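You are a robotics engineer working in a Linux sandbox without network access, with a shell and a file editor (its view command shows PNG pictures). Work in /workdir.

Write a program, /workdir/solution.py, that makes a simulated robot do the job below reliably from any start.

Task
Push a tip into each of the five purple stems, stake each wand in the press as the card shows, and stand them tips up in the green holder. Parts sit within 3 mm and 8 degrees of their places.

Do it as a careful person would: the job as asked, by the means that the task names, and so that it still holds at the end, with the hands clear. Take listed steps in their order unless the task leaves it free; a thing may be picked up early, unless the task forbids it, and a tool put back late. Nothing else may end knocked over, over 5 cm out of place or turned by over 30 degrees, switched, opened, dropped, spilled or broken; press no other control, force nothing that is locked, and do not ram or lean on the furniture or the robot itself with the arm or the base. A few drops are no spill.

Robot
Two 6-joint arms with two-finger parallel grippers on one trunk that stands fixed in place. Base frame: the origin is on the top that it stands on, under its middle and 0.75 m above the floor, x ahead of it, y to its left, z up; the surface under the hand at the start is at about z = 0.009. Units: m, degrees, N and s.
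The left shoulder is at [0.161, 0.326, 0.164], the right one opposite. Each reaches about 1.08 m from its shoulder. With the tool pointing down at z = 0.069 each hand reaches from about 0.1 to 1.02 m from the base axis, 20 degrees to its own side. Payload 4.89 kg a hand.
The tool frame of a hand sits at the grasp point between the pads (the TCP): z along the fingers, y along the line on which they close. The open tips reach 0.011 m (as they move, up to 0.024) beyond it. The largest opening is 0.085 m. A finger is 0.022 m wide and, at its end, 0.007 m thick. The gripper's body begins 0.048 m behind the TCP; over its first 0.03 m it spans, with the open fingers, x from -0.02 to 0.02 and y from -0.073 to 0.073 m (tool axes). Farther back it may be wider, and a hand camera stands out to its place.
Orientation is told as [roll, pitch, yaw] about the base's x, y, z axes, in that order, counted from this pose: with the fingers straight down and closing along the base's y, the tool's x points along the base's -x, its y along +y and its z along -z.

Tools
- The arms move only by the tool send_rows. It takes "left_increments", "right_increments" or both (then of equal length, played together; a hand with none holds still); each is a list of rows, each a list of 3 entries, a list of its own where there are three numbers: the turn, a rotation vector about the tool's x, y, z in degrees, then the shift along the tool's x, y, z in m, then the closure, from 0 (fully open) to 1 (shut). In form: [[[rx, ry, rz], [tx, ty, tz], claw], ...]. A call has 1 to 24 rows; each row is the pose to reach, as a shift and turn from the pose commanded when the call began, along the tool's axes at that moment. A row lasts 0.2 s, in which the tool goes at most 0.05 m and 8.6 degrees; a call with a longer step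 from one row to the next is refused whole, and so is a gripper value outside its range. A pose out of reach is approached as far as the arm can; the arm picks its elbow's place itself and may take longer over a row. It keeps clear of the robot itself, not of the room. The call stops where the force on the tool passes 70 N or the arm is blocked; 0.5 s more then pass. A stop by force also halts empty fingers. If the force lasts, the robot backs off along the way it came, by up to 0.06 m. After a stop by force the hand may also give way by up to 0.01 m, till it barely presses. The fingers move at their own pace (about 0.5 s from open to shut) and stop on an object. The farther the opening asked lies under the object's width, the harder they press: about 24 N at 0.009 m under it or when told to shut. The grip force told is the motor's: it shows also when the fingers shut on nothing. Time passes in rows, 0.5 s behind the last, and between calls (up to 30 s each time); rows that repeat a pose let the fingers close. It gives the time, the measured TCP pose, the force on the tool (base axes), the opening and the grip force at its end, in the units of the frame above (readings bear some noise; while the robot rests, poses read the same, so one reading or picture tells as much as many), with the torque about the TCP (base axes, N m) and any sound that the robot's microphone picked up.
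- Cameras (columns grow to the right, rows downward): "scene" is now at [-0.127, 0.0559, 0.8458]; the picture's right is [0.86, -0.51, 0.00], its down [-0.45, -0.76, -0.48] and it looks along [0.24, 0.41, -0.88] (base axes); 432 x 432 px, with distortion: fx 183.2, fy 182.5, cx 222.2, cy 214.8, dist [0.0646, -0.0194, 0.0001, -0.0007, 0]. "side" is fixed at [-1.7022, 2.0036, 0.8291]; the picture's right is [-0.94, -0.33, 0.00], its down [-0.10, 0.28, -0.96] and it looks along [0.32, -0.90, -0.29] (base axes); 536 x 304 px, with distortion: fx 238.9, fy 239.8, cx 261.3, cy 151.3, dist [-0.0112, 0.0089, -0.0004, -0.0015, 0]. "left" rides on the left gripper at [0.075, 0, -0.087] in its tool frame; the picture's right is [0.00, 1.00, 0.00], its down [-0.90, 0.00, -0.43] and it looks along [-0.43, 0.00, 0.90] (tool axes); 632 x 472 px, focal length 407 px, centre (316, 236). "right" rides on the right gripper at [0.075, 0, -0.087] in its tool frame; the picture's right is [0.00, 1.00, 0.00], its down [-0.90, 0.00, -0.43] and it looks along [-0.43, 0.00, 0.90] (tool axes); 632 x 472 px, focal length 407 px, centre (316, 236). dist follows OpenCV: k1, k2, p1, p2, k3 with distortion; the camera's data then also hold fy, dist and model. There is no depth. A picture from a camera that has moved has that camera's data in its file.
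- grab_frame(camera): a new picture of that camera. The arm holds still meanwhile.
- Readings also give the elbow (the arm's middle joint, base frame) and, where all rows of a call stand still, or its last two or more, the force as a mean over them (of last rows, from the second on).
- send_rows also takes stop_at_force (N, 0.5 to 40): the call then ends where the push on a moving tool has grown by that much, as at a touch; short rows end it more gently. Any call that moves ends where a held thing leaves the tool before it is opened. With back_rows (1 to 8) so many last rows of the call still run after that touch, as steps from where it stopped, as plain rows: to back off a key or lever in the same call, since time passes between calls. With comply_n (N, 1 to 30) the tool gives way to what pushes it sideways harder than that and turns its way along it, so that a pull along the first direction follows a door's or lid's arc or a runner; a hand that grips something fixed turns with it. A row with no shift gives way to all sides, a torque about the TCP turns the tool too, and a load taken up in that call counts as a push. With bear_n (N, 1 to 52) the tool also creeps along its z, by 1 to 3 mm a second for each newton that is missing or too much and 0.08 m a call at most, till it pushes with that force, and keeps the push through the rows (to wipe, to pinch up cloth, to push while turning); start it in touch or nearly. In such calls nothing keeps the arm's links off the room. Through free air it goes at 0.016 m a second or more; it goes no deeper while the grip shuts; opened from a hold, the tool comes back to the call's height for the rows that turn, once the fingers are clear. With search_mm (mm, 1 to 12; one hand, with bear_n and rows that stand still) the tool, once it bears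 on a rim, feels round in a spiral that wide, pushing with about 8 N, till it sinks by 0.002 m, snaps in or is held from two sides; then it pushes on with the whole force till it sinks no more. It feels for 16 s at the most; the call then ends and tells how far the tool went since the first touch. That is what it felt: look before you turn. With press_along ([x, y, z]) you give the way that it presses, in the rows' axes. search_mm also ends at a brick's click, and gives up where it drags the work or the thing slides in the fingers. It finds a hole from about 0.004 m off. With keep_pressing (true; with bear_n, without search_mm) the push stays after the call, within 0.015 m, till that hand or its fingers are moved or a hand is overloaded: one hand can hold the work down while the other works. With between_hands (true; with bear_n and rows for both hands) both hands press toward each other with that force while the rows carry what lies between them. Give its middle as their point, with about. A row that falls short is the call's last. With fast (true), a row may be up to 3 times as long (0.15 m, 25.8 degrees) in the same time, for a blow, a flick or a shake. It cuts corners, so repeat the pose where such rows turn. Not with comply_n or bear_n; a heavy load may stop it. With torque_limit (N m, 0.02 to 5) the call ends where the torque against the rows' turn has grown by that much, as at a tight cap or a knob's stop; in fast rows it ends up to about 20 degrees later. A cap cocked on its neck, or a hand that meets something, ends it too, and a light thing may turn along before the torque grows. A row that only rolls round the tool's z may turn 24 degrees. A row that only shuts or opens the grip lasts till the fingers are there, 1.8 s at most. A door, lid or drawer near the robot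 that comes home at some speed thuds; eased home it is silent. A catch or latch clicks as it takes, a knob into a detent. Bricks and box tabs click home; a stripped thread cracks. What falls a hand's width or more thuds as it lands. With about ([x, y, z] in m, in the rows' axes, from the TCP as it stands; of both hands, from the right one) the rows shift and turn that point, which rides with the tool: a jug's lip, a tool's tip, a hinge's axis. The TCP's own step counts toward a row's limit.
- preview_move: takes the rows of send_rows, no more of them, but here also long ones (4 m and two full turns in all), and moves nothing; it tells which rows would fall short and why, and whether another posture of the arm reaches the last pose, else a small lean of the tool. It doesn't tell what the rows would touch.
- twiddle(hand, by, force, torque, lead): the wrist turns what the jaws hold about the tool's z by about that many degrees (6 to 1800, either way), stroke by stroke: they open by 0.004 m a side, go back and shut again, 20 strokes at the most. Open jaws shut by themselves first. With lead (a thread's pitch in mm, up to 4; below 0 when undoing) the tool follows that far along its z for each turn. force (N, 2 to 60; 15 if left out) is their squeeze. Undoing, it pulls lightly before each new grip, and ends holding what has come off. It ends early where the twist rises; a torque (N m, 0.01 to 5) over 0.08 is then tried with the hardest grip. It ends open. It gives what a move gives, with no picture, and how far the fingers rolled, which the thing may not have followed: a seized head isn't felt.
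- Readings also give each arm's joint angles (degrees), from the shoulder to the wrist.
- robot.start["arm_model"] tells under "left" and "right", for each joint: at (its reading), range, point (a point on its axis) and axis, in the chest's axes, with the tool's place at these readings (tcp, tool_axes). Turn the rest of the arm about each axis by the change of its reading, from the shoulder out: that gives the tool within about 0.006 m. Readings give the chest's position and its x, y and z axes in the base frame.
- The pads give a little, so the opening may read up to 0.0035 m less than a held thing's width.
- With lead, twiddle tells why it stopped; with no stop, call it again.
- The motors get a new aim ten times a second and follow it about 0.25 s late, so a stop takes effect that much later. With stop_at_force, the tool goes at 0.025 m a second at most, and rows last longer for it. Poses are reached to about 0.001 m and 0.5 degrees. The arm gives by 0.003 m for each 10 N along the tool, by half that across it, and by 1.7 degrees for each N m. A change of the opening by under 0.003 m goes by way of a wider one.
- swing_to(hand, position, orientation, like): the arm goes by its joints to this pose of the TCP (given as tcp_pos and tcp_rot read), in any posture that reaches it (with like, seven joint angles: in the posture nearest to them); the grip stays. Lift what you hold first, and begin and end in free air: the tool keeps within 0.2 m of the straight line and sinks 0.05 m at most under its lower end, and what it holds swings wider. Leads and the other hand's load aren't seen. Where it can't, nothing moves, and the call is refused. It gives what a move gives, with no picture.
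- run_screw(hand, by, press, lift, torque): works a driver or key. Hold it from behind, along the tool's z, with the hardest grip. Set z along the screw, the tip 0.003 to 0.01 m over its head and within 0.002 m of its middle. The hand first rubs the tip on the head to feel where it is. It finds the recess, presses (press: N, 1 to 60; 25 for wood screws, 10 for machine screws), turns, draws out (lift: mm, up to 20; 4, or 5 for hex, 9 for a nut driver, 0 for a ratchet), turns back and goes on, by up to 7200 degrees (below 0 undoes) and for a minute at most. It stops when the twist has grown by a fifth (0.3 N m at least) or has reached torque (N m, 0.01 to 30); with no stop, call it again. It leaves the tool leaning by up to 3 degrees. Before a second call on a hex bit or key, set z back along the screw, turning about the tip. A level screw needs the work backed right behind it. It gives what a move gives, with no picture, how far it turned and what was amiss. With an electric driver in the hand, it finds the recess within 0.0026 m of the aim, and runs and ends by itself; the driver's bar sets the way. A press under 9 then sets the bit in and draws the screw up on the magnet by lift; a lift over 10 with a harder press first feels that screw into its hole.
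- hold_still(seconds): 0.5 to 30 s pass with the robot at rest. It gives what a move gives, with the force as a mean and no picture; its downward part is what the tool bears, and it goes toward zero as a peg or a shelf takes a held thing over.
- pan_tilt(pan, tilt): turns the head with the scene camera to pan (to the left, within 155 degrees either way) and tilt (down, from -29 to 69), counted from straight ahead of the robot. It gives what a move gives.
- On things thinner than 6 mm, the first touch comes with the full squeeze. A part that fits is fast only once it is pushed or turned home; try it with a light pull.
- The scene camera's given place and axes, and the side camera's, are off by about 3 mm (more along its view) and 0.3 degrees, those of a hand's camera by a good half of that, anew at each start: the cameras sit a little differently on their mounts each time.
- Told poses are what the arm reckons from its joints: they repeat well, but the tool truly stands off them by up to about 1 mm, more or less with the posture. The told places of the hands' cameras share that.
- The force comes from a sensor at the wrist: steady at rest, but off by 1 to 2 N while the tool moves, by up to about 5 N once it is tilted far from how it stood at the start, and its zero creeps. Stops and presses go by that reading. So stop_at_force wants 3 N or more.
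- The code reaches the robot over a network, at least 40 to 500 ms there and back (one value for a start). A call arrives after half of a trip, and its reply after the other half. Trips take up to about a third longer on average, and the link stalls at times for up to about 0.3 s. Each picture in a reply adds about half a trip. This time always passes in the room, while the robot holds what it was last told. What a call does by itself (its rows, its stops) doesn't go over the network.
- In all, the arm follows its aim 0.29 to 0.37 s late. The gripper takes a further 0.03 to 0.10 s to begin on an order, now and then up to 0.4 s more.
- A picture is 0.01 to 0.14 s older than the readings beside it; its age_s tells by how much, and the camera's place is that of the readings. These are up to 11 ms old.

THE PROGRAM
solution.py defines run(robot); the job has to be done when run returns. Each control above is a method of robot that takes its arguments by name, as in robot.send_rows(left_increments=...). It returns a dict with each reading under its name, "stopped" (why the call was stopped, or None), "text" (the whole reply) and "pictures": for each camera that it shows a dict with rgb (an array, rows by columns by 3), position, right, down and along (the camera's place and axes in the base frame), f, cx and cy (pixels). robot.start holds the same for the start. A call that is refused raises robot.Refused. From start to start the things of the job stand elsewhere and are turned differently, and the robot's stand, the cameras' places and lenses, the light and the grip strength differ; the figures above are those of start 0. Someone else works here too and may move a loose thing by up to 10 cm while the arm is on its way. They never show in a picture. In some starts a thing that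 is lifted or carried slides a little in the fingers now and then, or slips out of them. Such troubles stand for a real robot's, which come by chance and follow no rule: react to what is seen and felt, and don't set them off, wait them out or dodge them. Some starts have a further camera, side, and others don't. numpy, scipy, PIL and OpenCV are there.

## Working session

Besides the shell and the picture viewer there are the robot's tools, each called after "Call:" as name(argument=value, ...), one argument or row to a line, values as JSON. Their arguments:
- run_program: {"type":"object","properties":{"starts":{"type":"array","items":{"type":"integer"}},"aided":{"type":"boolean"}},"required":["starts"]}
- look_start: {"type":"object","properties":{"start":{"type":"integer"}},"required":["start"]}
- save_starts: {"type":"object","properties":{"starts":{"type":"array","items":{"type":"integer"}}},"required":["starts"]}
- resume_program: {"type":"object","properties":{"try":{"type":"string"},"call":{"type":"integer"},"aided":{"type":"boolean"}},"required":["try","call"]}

Start 0 reads:
clock: 0.0
left_tcp_pos: [0.364, 0.5479, 0.2659]
left_tcp_rot: [0.1, 0.0, -0.1]
left_force: [0.0, 0.0, 0.0]
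left_torque: [0.0, 0.0, 0.0]
left_finger_gap: 0.0851
left_grasp_force: 0.1
left_joint angles: [-46.7, -26.4, 0.0, 121.8, 95.5, 90.1, -46.8]
left_elbow: [-0.0637, 0.278, 0.5452]
right_tcp_pos: [0.473, 0.0382, 0.2759]
right_tcp_rot: [0.0, 0.0, 0.1]
right_force: [0.0, 0.0, 0.0]
right_torque: [0.0, 0.0, 0.0]
right_finger_gap: 0.0851
right_grasp_force: 0.0
right_joint angles: [35.4, 15.6, 0.0, 82.6, 98.2, 90.0, 35.4]
right_elbow: [0.1491, -0.348, 0.573]
chest position: [-0.0001, 0.0001, 0.164]
chest axes: [[1.0, 0.0, 0.0], [0.0, 1.0, 0.0], [0.0, 0.0, 1.0]]
head pan, tilt: [59.5, 61.5]
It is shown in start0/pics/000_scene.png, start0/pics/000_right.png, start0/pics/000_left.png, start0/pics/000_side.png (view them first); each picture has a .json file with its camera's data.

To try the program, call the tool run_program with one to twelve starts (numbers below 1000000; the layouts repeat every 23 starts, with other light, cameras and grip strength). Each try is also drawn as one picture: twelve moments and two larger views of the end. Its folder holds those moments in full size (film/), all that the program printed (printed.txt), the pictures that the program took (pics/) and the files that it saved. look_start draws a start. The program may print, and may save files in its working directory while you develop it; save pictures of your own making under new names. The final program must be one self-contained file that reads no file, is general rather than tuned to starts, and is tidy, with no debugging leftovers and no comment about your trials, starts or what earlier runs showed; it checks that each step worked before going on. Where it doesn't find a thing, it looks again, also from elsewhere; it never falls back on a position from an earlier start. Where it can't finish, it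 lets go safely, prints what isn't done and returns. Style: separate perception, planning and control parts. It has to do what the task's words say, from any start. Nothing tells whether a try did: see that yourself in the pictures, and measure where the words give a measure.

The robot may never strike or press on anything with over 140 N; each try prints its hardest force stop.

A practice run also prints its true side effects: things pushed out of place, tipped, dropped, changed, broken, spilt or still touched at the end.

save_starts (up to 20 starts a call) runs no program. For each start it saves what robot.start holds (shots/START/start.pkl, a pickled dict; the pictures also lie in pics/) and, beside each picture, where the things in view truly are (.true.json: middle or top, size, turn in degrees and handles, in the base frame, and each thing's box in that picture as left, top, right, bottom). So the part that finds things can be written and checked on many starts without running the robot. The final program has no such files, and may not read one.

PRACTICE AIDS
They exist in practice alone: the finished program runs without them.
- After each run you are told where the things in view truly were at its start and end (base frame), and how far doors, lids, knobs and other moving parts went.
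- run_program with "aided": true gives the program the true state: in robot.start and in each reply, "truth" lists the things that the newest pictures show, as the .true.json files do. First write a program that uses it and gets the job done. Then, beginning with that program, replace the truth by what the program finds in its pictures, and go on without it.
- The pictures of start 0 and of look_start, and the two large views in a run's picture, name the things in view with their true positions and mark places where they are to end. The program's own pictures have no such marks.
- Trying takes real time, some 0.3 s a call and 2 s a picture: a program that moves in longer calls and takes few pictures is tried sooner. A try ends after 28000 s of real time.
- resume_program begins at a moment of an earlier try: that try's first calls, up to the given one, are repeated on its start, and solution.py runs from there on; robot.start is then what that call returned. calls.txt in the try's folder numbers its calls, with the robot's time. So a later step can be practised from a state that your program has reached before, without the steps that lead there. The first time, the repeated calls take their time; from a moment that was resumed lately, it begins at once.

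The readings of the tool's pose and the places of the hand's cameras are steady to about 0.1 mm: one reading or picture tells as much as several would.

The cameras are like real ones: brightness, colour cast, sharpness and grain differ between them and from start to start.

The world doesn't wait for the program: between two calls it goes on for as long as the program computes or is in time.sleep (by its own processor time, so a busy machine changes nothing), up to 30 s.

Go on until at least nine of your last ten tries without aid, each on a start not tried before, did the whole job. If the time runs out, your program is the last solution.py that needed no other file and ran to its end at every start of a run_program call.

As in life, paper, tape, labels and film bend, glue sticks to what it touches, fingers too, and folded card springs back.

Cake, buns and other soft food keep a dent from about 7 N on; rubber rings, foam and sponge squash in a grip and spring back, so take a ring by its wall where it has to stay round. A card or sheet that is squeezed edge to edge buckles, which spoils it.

```bash
cd /workdir; ls -laR . | head -60; cat start0/pics/*.json; nproc; free -g
```

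```text
.:
total 16
drwxr-xr-x  4 agent agent 4096 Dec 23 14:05 .
drwxr-xr-x 22 root  root  4096 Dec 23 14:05 ..
drwxr-xr-x  2 agent agent 4096 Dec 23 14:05 pics
drwxr-xr-x  3 agent agent 4096 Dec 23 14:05 start0

./pics:
total 8
drwxr-xr-x 2 agent agent 4096 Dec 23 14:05 .
drwxr-xr-x 4 agent agent 4096 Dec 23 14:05 ..

./start0:
total 12
drwxr-xr-x 3 agent agent 4096 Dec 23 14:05 .
drwxr-xr-x 4 agent agent 4096 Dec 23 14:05 ..
drwxr-xr-x 2 agent agent 4096 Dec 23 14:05 pics

./start0/pics:
total 1264
drwxr-xr-x 2 agent agent   4096 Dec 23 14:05 .
drwxr-xr-x 3 agent agent   4096 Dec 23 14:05 ..
-rw-r--r-- 1 agent agent    195 Jan  1  1970 000_left.json
-rw-r--r-- 1 agent agent 390465 Jan  1  1970 000_left.png
-rw-r--r-- 1 agent agent    197 Jan  1  1970 000_right.json
-rw-r--r-- 1 agent agent 394136 Jan  1  1970 000_right.png
-rw-r--r-- 1 agent agent    274 Jan  1  1970 000_scene.json
-rw-r--r-- 1 agent agent 236915 Jan  1  1970 000_scene.png
-rw-r--r-- 1 agent agent    279 Jan  1  1970 000_side.json
-rw-r--r-- 1 agent agent 241467 Jan  1  1970 000_side.png
{"position": [0.289, 0.5488, 0.3529], "right": [0.0029, 1.0, 0.0012], "down": [0.9026, -0.0031, 0.4305], "along": [0.4305, -0.0002, -0.9026], "f": 407.0, "cx": 316.0, "cy": 236.0, "age_s": 0.039}{"position": [0.3973, 0.0374, 0.3637], "right": [0.0004, 1.0, -0.0002], "down": [0.9025, -0.0003, 0.4307], "along": [0.4307, -0.0003, -0.9025], "f": 407.0, "cx": 316.0, "cy": 236.0, "age_s": 0.041}{"position": [-0.127, 0.0559, 0.8458], "right": [0.8614, -0.508, 0.0], "down": [-0.4465, -0.757, -0.477], "along": [0.2423, 0.4109, -0.8789], "f": 183.2, "cx": 222.2, "cy": 214.8, "fy": 182.5, "dist": [0.0646, -0.0194, 0.0001, -0.0007, 0], "model": "radial", "age_s": 0.023}{"position": [-1.7022, 2.0036, 0.8291], "right": [-0.9431, -0.3326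, 0.0], "down": [-0.0975, 0.2765, -0.9561], "along": [0.318, -0.9016, -0.2932], "f": 238.9, "cx": 261.3, "cy": 151.3, "fy": 239.8, "dist": [-0.0112, 0.0089, -0.0004, -0.0015, 0], "model": "radial", "age_s": 0.036}2
               total        used        free      shared  buff/cache   available
Mem:               3           0           3           0           0           3
Swap:              0           0           0
```

View /workdir/start0/pics/000_scene.png

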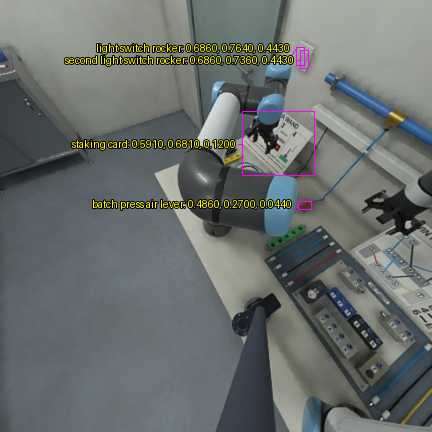

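View /workdir/start0/pics/000_right.png

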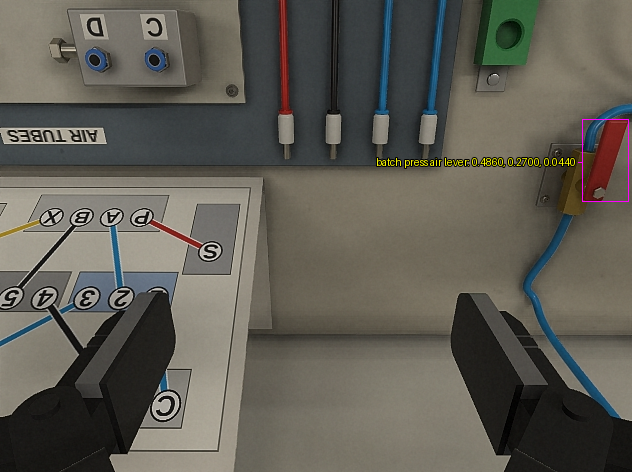

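View /workdir/start0/pics/000_left.png

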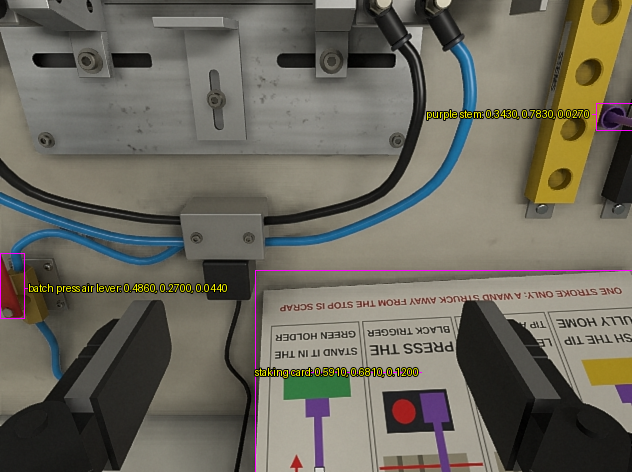

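View /workdir/start0/pics/000_side.png

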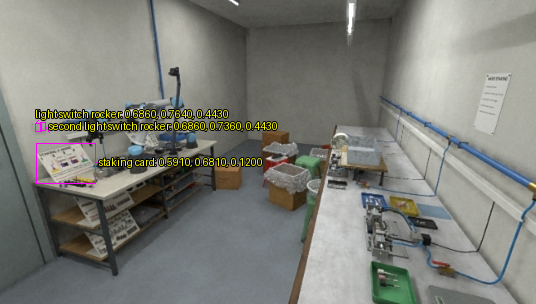

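Call:
save_starts(
  starts=[0,1,2,3,4,5,6,7,8,9,10,11],
)

```text
shots/0: start.pkl, pics/000_scene.true.json, pics/000_right.true.json, pics/000_left.true.json, pics/000_side.true.json
shots/1: start.pkl, pics/000_scene.true.json, pics/000_right.true.json, pics/000_left.true.json, pics/000_side.true.json
shots/2: start.pkl, pics/000_scene.true.json, pics/000_right.true.json, pics/000_left.true.json, pics/000_side.true.json
shots/3: start.pkl, pics/000_scene.true.json, pics/000_right.true.json, pics/000_left.true.json, pics/000_side.true.json
shots/4: start.pkl, pics/000_scene.true.json, pics/000_right.true.json, pics/000_left.true.json, pics/000_side.true.json
shots/5: start.pkl, pics/000_scene.true.json, pics/000_right.true.json, pics/000_left.true.json, pics/000_side.true.json
shots/6: start.pkl, pics/000_scene.true.json, pics/000_right.true.json, pics/000_left.true.json, pics/000_side.true.json
shots/7: start.pkl, pics/000_scene.true.json, pics/000_right.true.json, pics/000_left.true.json, pics/000_side.true.json
shots/8: start.pkl, pics/000_scene.true.json, pics/000_right.true.json, pics/000_left.true.json, pics/000_side.true.json
shots/9: start.pkl, pics/000_scene.true.json, pics/000_right.true.json, pics/000_left.true.json, pics/000_side.true.json
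shots/10: start.pkl, pics/000_scene.true.json, pics/000_right.true.json, pics/000_left.true.json, pics/000_side.true.json
shots/11: start.pkl, pics/000_scene.true.json, pics/000_right.true.json, pics/000_left.true.json, pics/000_side.true.json
```

Call:
look_start(
  start=1,
)

```text
clock: 0.0
left_tcp_pos: [0.2075, 0.9197, 0.2462]
left_tcp_rot: [0.0, 0.0, 0.0]
left_force: [0.0, 0.0, 0.0]
left_torque: [0.0, 0.0, 0.0]
left_finger_gap: 0.0851
left_grasp_force: 0.0
left_joint angles: [-88.5, 3.3, 0.0, 101.5, 104.9, 90.0, -88.5]
left_elbow: [0.068, 0.4438, 0.588]
right_tcp_pos: [0.3867, 0.037, 0.3064]
right_tcp_rot: [-0.1, 0.0, 0.1]
right_force: [0.0, 0.0, 0.0]
right_torque: [0.0, 0.0, 0.0]
right_finger_gap: 0.0851
right_grasp_force: 0.0
right_joint angles: [40.7, 7.5, 0.0, 87.9, 95.4, 90.1, 40.6]
right_elbow: [0.0969, -0.3789, 0.585]
chest position: [-0.0, -0.0001, 0.1641]
chest axes: [[1.0, 0.0, 0.0], [0.0, 1.0, 0.0], [0.0, 0.0, 1.0]]
head pan, tilt: [40.9, 43.1]
pictures: runs/002_start1/pics/000_scene.png, runs/002_start1/pics/000_right.png, runs/002_start1/pics/000_left.png, runs/002_start1/pics/000_side.png
```

```bash
cd /workdir; for f in shots/0/pics/*.true.json shots/1/pics/*.true.json; do echo $f; cat $f; echo; done; python -c "
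import pickle
d=pickle.load(open('shots/0/start.pkl','rb'))
for k,v in d.items():
    if k!='pictures': print(k,':',v)
print({k:{a:(b if a!='rgb' else b.shape) for a,b in v.items()} for k,v in d['pictures'].items()})
"; python -V; pip list 2>/dev/null
```

```text
shots/0/pics/000_left.true.json
{"time_s": 0.0, "things": [{"name": "purple stem", "centre": [0.343, 0.783, 0.027], "size": [0.018, 0.018, 0.054], "yaw": -85.0, "tilt": 0, "foot_top_z": [0.0, 0.054], "box": [596, 103, 632, 130]}, {"name": "staking card", "centre": [0.591, 0.681, 0.12], "size": [0.36, 0.178, 0.239], "yaw": -86.0, "tilt": 0, "foot_top_z": [0.0, 0.239], "box": [255, 270, 632, 472]}, {"name": "batch press air lever", "centre": [0.486, 0.27, 0.044], "handles": [[0.47, 0.27, 0.044]], "moves": "turns", "axis": [0.0, 0.0, 1.0], "pivot": [0.51, 0.27, 0.0], "now": 0.0, "shut_open": [90.0, 0.0], "box": [0, 253, 24, 318]}, {"name": "second light switch rocker", "centre": [0.686, 0.736, 0.443], "handles": [[0.686, 0.736, 0.423]], "moves": "turns", "axis": [0.0, -1.0, 0.0], "pivot": [0.687, 0.736, 0.443], "now": 7.0, "shut_open": [-7.0, 7.0]}, {"name": "light switch rocker", "centre": [0.686, 0.764, 0.443], "handles": [[0.686, 0.764, 0.423]], "moves": "turns", "axis": [0.0, -1.0, 0.0], "pivot": [0.687, 0.764, 0.443], "now": 7.0, "shut_open": [-7.0, 7.0]}]}
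shots/0/pics/000_right.true.json
{"time_s": 0.0, "things": [{"name": "purple stem", "centre": [0.343, 0.783, 0.027], "size": [0.018, 0.018, 0.054], "yaw": -85.0, "tilt": 0, "foot_top_z": [0.0, 0.054]}, {"name": "staking card", "centre": [0.591, 0.681, 0.12], "size": [0.36, 0.178, 0.239], "yaw": -86.0, "tilt": 0, "foot_top_z": [0.0, 0.239]}, {"name": "batch press air lever", "centre": [0.486, 0.27, 0.044], "handles": [[0.47, 0.27, 0.044]], "moves": "turns", "axis": [0.0, 0.0, 1.0], "pivot": [0.51, 0.27, 0.0], "now": 0.0, "shut_open": [90.0, 0.0], "box": [582, 119, 628, 201]}, {"name": "second light switch rocker", "centre": [0.686, 0.736, 0.443], "handles": [[0.686, 0.736, 0.423]], "moves": "turns", "axis": [0.0, -1.0, 0.0], "pivot": [0.687, 0.736, 0.443], "now": 7.0, "shut_open": [-7.0, 7.0]}, {"name": "light switch rocker", "centre": [0.686, 0.764, 0.443], "handles": [[0.686, 0.764, 0.423]], "moves": "turns", "axis": [0.0, -1.0, 0.0], "pivot": [0.687, 0.764, 0.443], "now": 7.0, "shut_open": [-7.0, 7.0]}]}
shots/0/pics/000_scene.true.json
{"time_s": 0.0, "things": [{"name": "purple stem", "centre": [0.343, 0.783, 0.027], "size": [0.018, 0.018, 0.054], "yaw": -85.0, "tilt": 0, "foot_top_z": [0.0, 0.054]}, {"name": "staking card", "centre": [0.591, 0.681, 0.12], "size": [0.36, 0.178, 0.239], "yaw": -86.0, "tilt": 0, "foot_top_z": [0.0, 0.239], "box": [242, 111, 314, 175]}, {"name": "batch press air lever", "centre": [0.486, 0.27, 0.044], "handles": [[0.47, 0.27, 0.044]], "moves": "turns", "axis": [0.0, 0.0, 1.0], "pivot": [0.51, 0.27, 0.0], "now": 0.0, "shut_open": [90.0, 0.0], "box": [298, 201, 311, 209]}, {"name": "second light switch rocker", "centre": [0.686, 0.736, 0.443], "handles": [[0.686, 0.736, 0.423]], "moves": "turns", "axis": [0.0, -1.0, 0.0], "pivot": [0.687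, 0.736, 0.443], "now": 7.0, "shut_open": [-7.0, 7.0], "box": [300, 50, 308, 68]}, {"name": "light switch rocker", "centre": [0.686, 0.764, 0.443], "handles": [[0.686, 0.764, 0.423]], "moves": "turns", "axis": [0.0, -1.0, 0.0], "pivot": [0.687, 0.764, 0.443], "now": 7.0, "shut_open": [-7.0, 7.0], "box": [296, 47, 304, 65]}]}
shots/0/pics/000_side.true.json
{"time_s": 0.0, "things": [{"name": "purple stem", "centre": [0.343, 0.783, 0.027], "size": [0.018, 0.018, 0.054], "yaw": -85.0, "tilt": 0, "foot_top_z": [0.0, 0.054]}, {"name": "staking card", "centre": [0.591, 0.681, 0.12], "size": [0.36, 0.178, 0.239], "yaw": -86.0, "tilt": 0, "foot_top_z": [0.0, 0.239], "box": [36, 143, 95, 183]}, {"name": "batch press air lever", "centre": [0.486, 0.27, 0.044], "handles": [[0.47, 0.27, 0.044]], "moves": "turns", "axis": [0.0, 0.0, 1.0], "pivot": [0.51, 0.27, 0.0], "now": 0.0, "shut_open": [90.0, 0.0]}, {"name": "second light switch rocker", "centre": [0.686, 0.736, 0.443], "handles": [[0.686, 0.736, 0.423]], "moves": "turns", "axis": [0.0, -1.0, 0.0], "pivot": [0.687, 0.736, 0.443], "now": 7.0, "shut_open": [-7.0, 7.0], "box": [40, 122, 45, 130]}, {"name": "light switch rocker", "centre": [0.686, 0.764, 0.443], "handles": [[0.686, 0.764, 0.423]], "moves": "turns", "axis": [0.0, -1.0, 0.0], "pivot": [0.687, 0.764, 0.443], "now": 7.0, "shut_open": [-7.0, 7.0], "box": [35, 123, 41, 131]}]}
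shots/1/pics/000_left.true.json
{"time_s": 0.0, "things": [{"name": "purple stem", "centre": [0.162, 0.813, 0.027], "size": [0.018, 0.018, 0.054], "yaw": 62.0, "tilt": 0, "foot_top_z": [0.0, 0.054], "box": [145, 72, 186, 101]}, {"name": "purple stem", "centre": [0.263, 0.745, 0.027], "size": [0.018, 0.018, 0.054], "yaw": 106.0, "tilt": 0, "foot_top_z": [0.0, 0.054], "box": [80, 198, 120, 237]}, {"name": "purple stem", "centre": [0.416, 0.625, 0.027], "size": [0.018, 0.018, 0.054], "yaw": 45.0, "tilt": 0, "foot_top_z": [0.0, 0.054], "box": [0, 339, 40, 382]}, {"name": "doe foot tip", "centre": [0.226, 0.775, 0.028], "size": [0.006, 0.005, 0.028], "yaw": 90.0, "tilt": 0, "foot_top_z": [0.014, 0.042], "box": [118, 170, 135, 182]}, {"name": "doe foot tip", "centre": [0.268, 0.775, 0.028], "size": [0.006, 0.005, 0.028], "yaw": 90.0, "tilt": 0, "foot_top_z": [0.014, 0.042], "box": [129, 219, 144, 233]}, {"name": "doe foot tip", "centre": [0.31, 0.775, 0.028], "size": [0.006, 0.005, 0.028], "yaw": 90.0, "tilt": 0, "foot_top_z": [0.014, 0.042], "box": [139, 263, 153, 279]}, {"name": "batch press air lever", "centre": [0.486, 0.22, 0.044], "handles": [[0.47, 0.22, 0.044]], "moves": "turns", "axis": [0.0, 0.0, 1.0], "pivot": [0.51, 0.22, 0.0], "now": 0.0, "shut_open": [90.0, 0.0]}]}
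shots/1/pics/000_right.true.json
{"time_s": 0.0, "things": [{"name": "purple stem", "centre": [0.162, 0.813, 0.027], "size": [0.018, 0.018, 0.054], "yaw": 62.0, "tilt": 0, "foot_top_z": [0.0, 0.054]}, {"name": "purple stem", "centre": [0.263, 0.745, 0.027], "size": [0.018, 0.018, 0.054], "yaw": 106.0, "tilt": 0, "foot_top_z": [0.0, 0.054]}, {"name": "purple stem", "centre": [0.416, 0.625, 0.027], "size": [0.018, 0.018, 0.054], "yaw": 45.0, "tilt": 0, "foot_top_z": [0.0, 0.054]}, {"name": "doe foot tip", "centre": [0.226, 0.775, 0.028], "size": [0.006, 0.005, 0.028], "yaw": 90.0, "tilt": 0, "foot_top_z": [0.014, 0.042]}, {"name": "doe foot tip", "centre": [0.268, 0.775, 0.028], "size": [0.006, 0.005, 0.028], "yaw": 90.0, "tilt": 0, "foot_top_z": [0.014, 0.042]}, {"name": "doe foot tip", "centre": [0.31, 0.775, 0.028], "size": [0.006, 0.005, 0.028], "yaw": 90.0, "tilt": 0, "foot_top_z": [0.014, 0.042]}, {"name": "batch press air lever", "centre": [0.486, 0.22, 0.044], "handles": [[0.47, 0.22, 0.044]], "moves": "turns", "axis": [0.0, 0.0, 1.0], "pivot": [0.51, 0.22, 0.0], "now": 0.0, "shut_open": [90.0, 0.0], "box": [491, 209, 521, 272]}]}
shots/1/pics/000_scene.true.json
{"time_s": 0.0, "things": [{"name": "purple stem", "centre": [0.162, 0.813, 0.027], "size": [0.018, 0.018, 0.054], "yaw": 62.0, "tilt": 0, "foot_top_z": [0.0, 0.054]}, {"name": "purple stem", "centre": [0.263, 0.745, 0.027], "size": [0.018, 0.018, 0.054], "yaw": 106.0, "tilt": 0, "foot_top_z": [0.0, 0.054]}, {"name": "purple stem", "centre": [0.416, 0.625, 0.027], "size": [0.018, 0.018, 0.054], "yaw": 45.0, "tilt": 0, "foot_top_z": [0.0, 0.054]}, {"name": "doe foot tip", "centre": [0.226, 0.775, 0.028], "size": [0.006, 0.005, 0.028], "yaw": 90.0, "tilt": 0, "foot_top_z": [0.014, 0.042]}, {"name": "doe foot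 tip", "centre": [0.268, 0.775, 0.028], "size": [0.006, 0.005, 0.028], "yaw": 90.0, "tilt": 0, "foot_top_z": [0.014, 0.042]}, {"name": "doe foot tip", "centre": [0.31, 0.775, 0.028], "size": [0.006, 0.005, 0.028], "yaw": 90.0, "tilt": 0, "foot_top_z": [0.014, 0.042]}, {"name": "batch press air lever", "centre": [0.486, 0.22, 0.044], "handles": [[0.47, 0.22, 0.044]], "moves": "turns", "axis": [0.0, 0.0, 1.0], "pivot": [0.51, 0.22, 0.0], "now": 0.0, "shut_open": [90.0, 0.0], "box": [262, 250, 271, 259]}]}
shots/1/pics/000_side.true.json
{"time_s": 0.0, "things": [{"name": "purple stem", "centre": [0.162, 0.813, 0.027], "size": [0.018, 0.018, 0.054], "yaw": 62.0, "tilt": 0, "foot_top_z": [0.0, 0.054]}, {"name": "purple stem", "centre": [0.263, 0.745, 0.027], "size": [0.018, 0.018, 0.054], "yaw": 106.0, "tilt": 0, "foot_top_z": [0.0, 0.054]}, {"name": "purple stem", "centre": [0.416, 0.625, 0.027], "size": [0.018, 0.018, 0.054], "yaw": 45.0, "tilt": 0, "foot_top_z": [0.0, 0.054]}, {"name": "doe foot tip", "centre": [0.226, 0.775, 0.028], "size": [0.006, 0.005, 0.028], "yaw": 90.0, "tilt": 0, "foot_top_z": [0.014, 0.042]}, {"name": "doe foot tip", "centre": [0.268, 0.775, 0.028], "size": [0.006, 0.005, 0.028], "yaw": 90.0, "tilt": 0, "foot_top_z": [0.014, 0.042]}, {"name": "doe foot tip", "centre": [0.31, 0.775, 0.028], "size": [0.006, 0.005, 0.028], "yaw": 90.0, "tilt": 0, "foot_top_z": [0.014, 0.042]}, {"name": "batch press air lever", "centre": [0.486, 0.22, 0.044], "handles": [[0.47, 0.22, 0.044]], "moves": "turns", "axis": [0.0, 0.0, 1.0], "pivot": [0.51, 0.22, 0.0], "now": 0.0, "shut_open": [90.0, 0.0]}]}
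stopped : None
text : clock: 0.0
left_tcp_pos: [0.364, 0.5479, 0.2659]
left_tcp_rot: [0.1, 0.0, -0.1]
left_force: [0.0, 0.0, 0.0]
left_torque: [0.0, 0.0, 0.0]
left_finger_gap: 0.0851
left_grasp_force: 0.1
left_joint angles: [-46.7, -26.4, 0.0, 121.8, 95.5, 90.1, -46.8]
left_elbow: [-0.0637, 0.278, 0.5452]
right_tcp_pos: [0.473, 0.0382, 0.2759]
right_tcp_rot: [0.0, 0.0, 0.1]
right_force: [0.0, 0.0, 0.0]
right_torque: [0.0, 0.0, 0.0]
right_finger_gap: 0.0851
right_grasp_force: 0.0
right_joint angles: [35.4, 15.6, 0.0, 82.6, 98.2, 90.0, 35.4]
right_elbow: [0.1491, -0.348, 0.573]
chest position: [-0.0001, 0.0001, 0.164]
chest axes: [[1.0, 0.0, 0.0], [0.0, 1.0, 0.0], [0.0, 0.0, 1.0]]
head pan, tilt: [59.5, 61.5]
clock : 0.0
left_tcp_pos : [0.364, 0.5479, 0.2659]
left_tcp_rot : [0.1, 0.0, -0.1]
left_force : [0.0, 0.0, 0.0]
left_torque : [0.0, 0.0, 0.0]
left_finger_gap : 0.0851
left_grasp_force : 0.1
left_joint angles : [-46.7, -26.4, 0.0, 121.8, 95.5, 90.1, -46.8]
left_elbow : [-0.0637, 0.278, 0.5452]
right_tcp_pos : [0.473, 0.0382, 0.2759]
right_tcp_rot : [0.0, 0.0, 0.1]
right_force : [0.0, 0.0, 0.0]
right_torque : [0.0, 0.0, 0.0]
right_finger_gap : 0.0851
right_grasp_force : 0.0
right_joint angles : [35.4, 15.6, 0.0, 82.6, 98.2, 90.0, 35.4]
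right_elbow : [0.1491, -0.348, 0.573]
chest position : [-0.0001, 0.0001, 0.164]
chest axes : [[1.0, 0.0, 0.0], [0.0, 1.0, 0.0], [0.0, 0.0, 1.0]]
head pan, tilt : [59.5, 61.5]
arm_model : {'left': {'at': [-46.74, -26.42, 0.0, 121.79, 95.45, 90.06, -46.8], 'range': [[-170.0, 170.0], [-95.0, 112.0], [0.0, 0.0], [2.0, 164.0], [-66.0, 273.0], [-170.0, 170.0], [-175.0, 175.0]], 'point': [[0.06, 0.42, 0.0], [0.1605, 0.3254, 0.0], [0.1605, 0.3254, 0.0], [-0.0645, 0.2775, 0.3807], [0.203, 0.5617, 0.3439], [0.2955, 0.4747, 0.3439], [0.364, 0.5477, 0.2441]], 'axis': [[0.0, 0.0, -1.0], [-0.7282, 0.6853, 0.0], [0.0, 0.0, 0.0], [-0.7282, 0.6853, 0.0], [0.7282, -0.6853, 0.0], [0.6853, 0.7282, 0.0013], [-0.0001, -0.0017, 1.0]], 'slides': [False, False, False, False, False, False, False], 'tcp': [0.364, 0.5479, 0.102], 'tool_axes': [[-1.0, 0.001, -0.0001], [0.001, 1.0, 0.0017], [0.0001, 0.0017, -1.0]]}, 'right': {'at': [35.42, 15.56, 0.0, 82.6, 98.18, 90.01, 35.35], 'range': [[-170.0, 170.0], [-95.0, 112.0], [0.0, 0.0], [2.0, 164.0], [-66.0, 273.0], [-170.0, 170.0], [-175.0, 175.0]], 'point': [[0.06, -0.42, 0.0], [-0.02, -0.3075, 0.0], [-0.02, -0.3075, 0.0], [0.1488, -0.3482, 0.4095], [0.465, -0.1233, 0.3538], [0.3914, -0.0198, 0.3538], [0.473, 0.0381, 0.2539]], 'axis': [[0.0, 0.0, 1.0], [-0.5796, 0.8149, 0.0], [0.0, 0.0, 0.0], [-0.5796, 0.8149, 0.0], [0.5796, -0.8149, 0.0], [-0.8149, -0.5796, -0.0004], [0.0004, 0.0001, -1.0]], 'slides': [False, False, False, False, False, False, False], 'tcp': [0.473, 0.0381, 0.1118], 'tool_axes': [[-1.0, -0.0012, -0.0004], [-0.0012, 1.0, 0.0001], [0.0004, 0.0001, -1.0]]}}
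{'scene': {'position': array([-0.127 ,  0.0559,  0.8458]), 'right': array([ 0.8614, -0.508 ,  0.    ]), 'down': array([-0.4465, -0.757 , -0.477 ]), 'along': array([ 0.2423,  0.4109, -0.8789]), 'f': 183.2, 'cx': 222.2, 'cy': 214.8, 'fy': 182.5, 'dist': array([ 0.0646, -0.0194,  0.0001, -0.0007,  0.    ]), 'model': 'radial', 'age_s': 0.023, 'rgb': (432, 432, 3)}, 'right': {'position': array([0.3973, 0.0374, 0.3637]), 'right': array([ 4.e-04,  1.e+00, -2.e-04]), 'down': array([ 9.025e-01, -3.000e-04,  4.307e-01]), 'along': array([ 4.307e-01, -3.000e-04, -9.025e-01]), 'f': 407.0, 'cx': 316.0, 'cy': 236.0, 'age_s': 0.041, 'rgb': (472, 632, 3)}, 'left': {'position': array([0.289 , 0.5488, 0.3529]), 'right': array([0.0029, 1.    , 0.0012]), 'down': array([ 0.9026, -0.0031,  0.4305]), 'along': array([ 4.305e-01, -2.000e-04, -9.026e-01]), 'f': 407.0, 'cx': 316.0, 'cy': 236.0, 'age_s': 0.039, 'rgb': (472, 632, 3)}, 'side': {'position': array([-1.7022,  2.0036,  0.8291]), 'right': array([-0.9431, -0.3326,  0.    ]), 'down': array([-0.0975,  0.2765, -0.9561]), 'along': array([ 0.318 , -0.9016, -0.2932]), 'f': 238.9, 'cx': 261.3, 'cy': 151.3, 'fy': 239.8, 'dist': array([-0.0112,  0.0089, -0.0004, -0.0015,  0.    ]), 'model': 'radial', 'age_s': 0.036, 'rgb': (304, 536, 3)}}
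Python 3.13.15
```

```bash
cd /workdir; mkdir -p v; python -c "
import pickle,numpy as np,cv2
ims=[];
for s in range(12):
    d=pickle.load(open(f'shots/{s}/start.pkl','rb'))
    print(s,d['left_tcp_pos'],d['right_tcp_pos'],d['head pan, tilt'], list(d['pictures']),[ (p['rgb'].shape,p['f']) for p in d['pictures'].values()])
    ims.append(cv2.resize(d['pictures']['scene']['rgb'],(432,432))[:,:,::-1])
cv2.imwrite('v/a.png',np.vstack([np.hstack(ims[i*4:i*4+4]) for i in range(3)]))
"
```

```text
0 [0.364, 0.5479, 0.2659] [0.473, 0.0382, 0.2759] [59.5, 61.5] ['scene', 'right', 'left', 'side'] [((432, 432, 3), 183.2), ((472, 632, 3), 407.0), ((472, 632, 3), 407.0), ((304, 536, 3), 238.9)]
1 [0.2075, 0.9197, 0.2462] [0.3867, 0.037, 0.3064] [40.9, 43.1] ['scene', 'right', 'left', 'side'] [((432, 432, 3), 168.3), ((472, 632, 3), 407.0), ((472, 632, 3), 407.0), ((304, 536, 3), 245.3)]
2 [0.2068, 0.9228, 0.3144] [0.5611, 0.0137, 0.3095] [11.2, 68.8] ['scene', 'right', 'left', 'side'] [((432, 432, 3), 189.8), ((472, 632, 3), 407.0), ((472, 632, 3), 407.0), ((304, 536, 3), 413.7)]
3 [0.2072, 0.9178, 0.2497] [0.4727, 0.0416, 0.2797] [56.7, 59.4] ['scene', 'right', 'left', 'side'] [((432, 432, 3), 175.9), ((472, 632, 3), 407.0), ((472, 632, 3), 407.0), ((304, 536, 3), 227.8)]
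4 [0.2046, 0.9358, 0.2621] [0.4747, 0.0056, 0.3249] [32.4, 59.0] ['scene', 'right', 'left', 'side'] [((432, 432, 3), 173.9), ((472, 632, 3), 407.0), ((472, 632, 3), 407.0), ((304, 536, 3), 263.0)]
5 [0.2076, 0.916, 0.2686] [0.3852, 0.0516, 0.3004] [13.8, 59.1] ['scene', 'right', 'left', 'side'] [((432, 432, 3), 170.0), ((472, 632, 3), 407.0), ((472, 632, 3), 407.0), ((304, 536, 3), 329.6)]
6 [0.2067, 0.925, 0.2721] [0.4664, 0.0896, 0.2603] [43.0, 45.1] ['scene', 'right', 'left', 'side'] [((432, 432, 3), 214.0), ((472, 632, 3), 407.0), ((472, 632, 3), 407.0), ((304, 536, 3), 233.5)]
7 [0.208, 0.9101, 0.3339] [0.3808, 0.0758, 0.3428] [45.8, 54.1] ['scene', 'right', 'left', 'side'] [((432, 432, 3), 199.6), ((472, 632, 3), 407.0), ((472, 632, 3), 407.0), ((304, 536, 3), 328.5)]
8 [0.2072, 0.9227, 0.2511] [0.3858, 0.0433, 0.3384] [50.8, 46.8] ['scene', 'right', 'left', 'side'] [((432, 432, 3), 205.6), ((472, 632, 3), 407.0), ((472, 632, 3), 407.0), ((304, 536, 3), 251.4)]
9 [0.373, 0.5349, 0.2705] [0.4709, 0.0641, 0.24] [45.2, 44.7] ['scene', 'right', 'left', 'side'] [((432, 432, 3), 187.4), ((472, 632, 3), 407.0), ((472, 632, 3), 407.0), ((304, 536, 3), 225.4)]
10 [0.3462, 0.9178, 0.2936] [0.3849, 0.0523, 0.3115] [48.4, 61.9] ['scene', 'right', 'left', 'side'] [((432, 432, 3), 170.4), ((472, 632, 3), 407.0), ((472, 632, 3), 407.0), ((304, 536, 3), 223.0)]
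11 [0.4068, 0.4511, 0.3331] [0.4706, 0.0614, 0.2677] [11.3, 59.7] ['scene', 'right', 'left', 'side'] [((432, 432, 3), 187.8), ((472, 632, 3), 407.0), ((472, 632, 3), 407.0), ((304, 536, 3), 290.9)]
```

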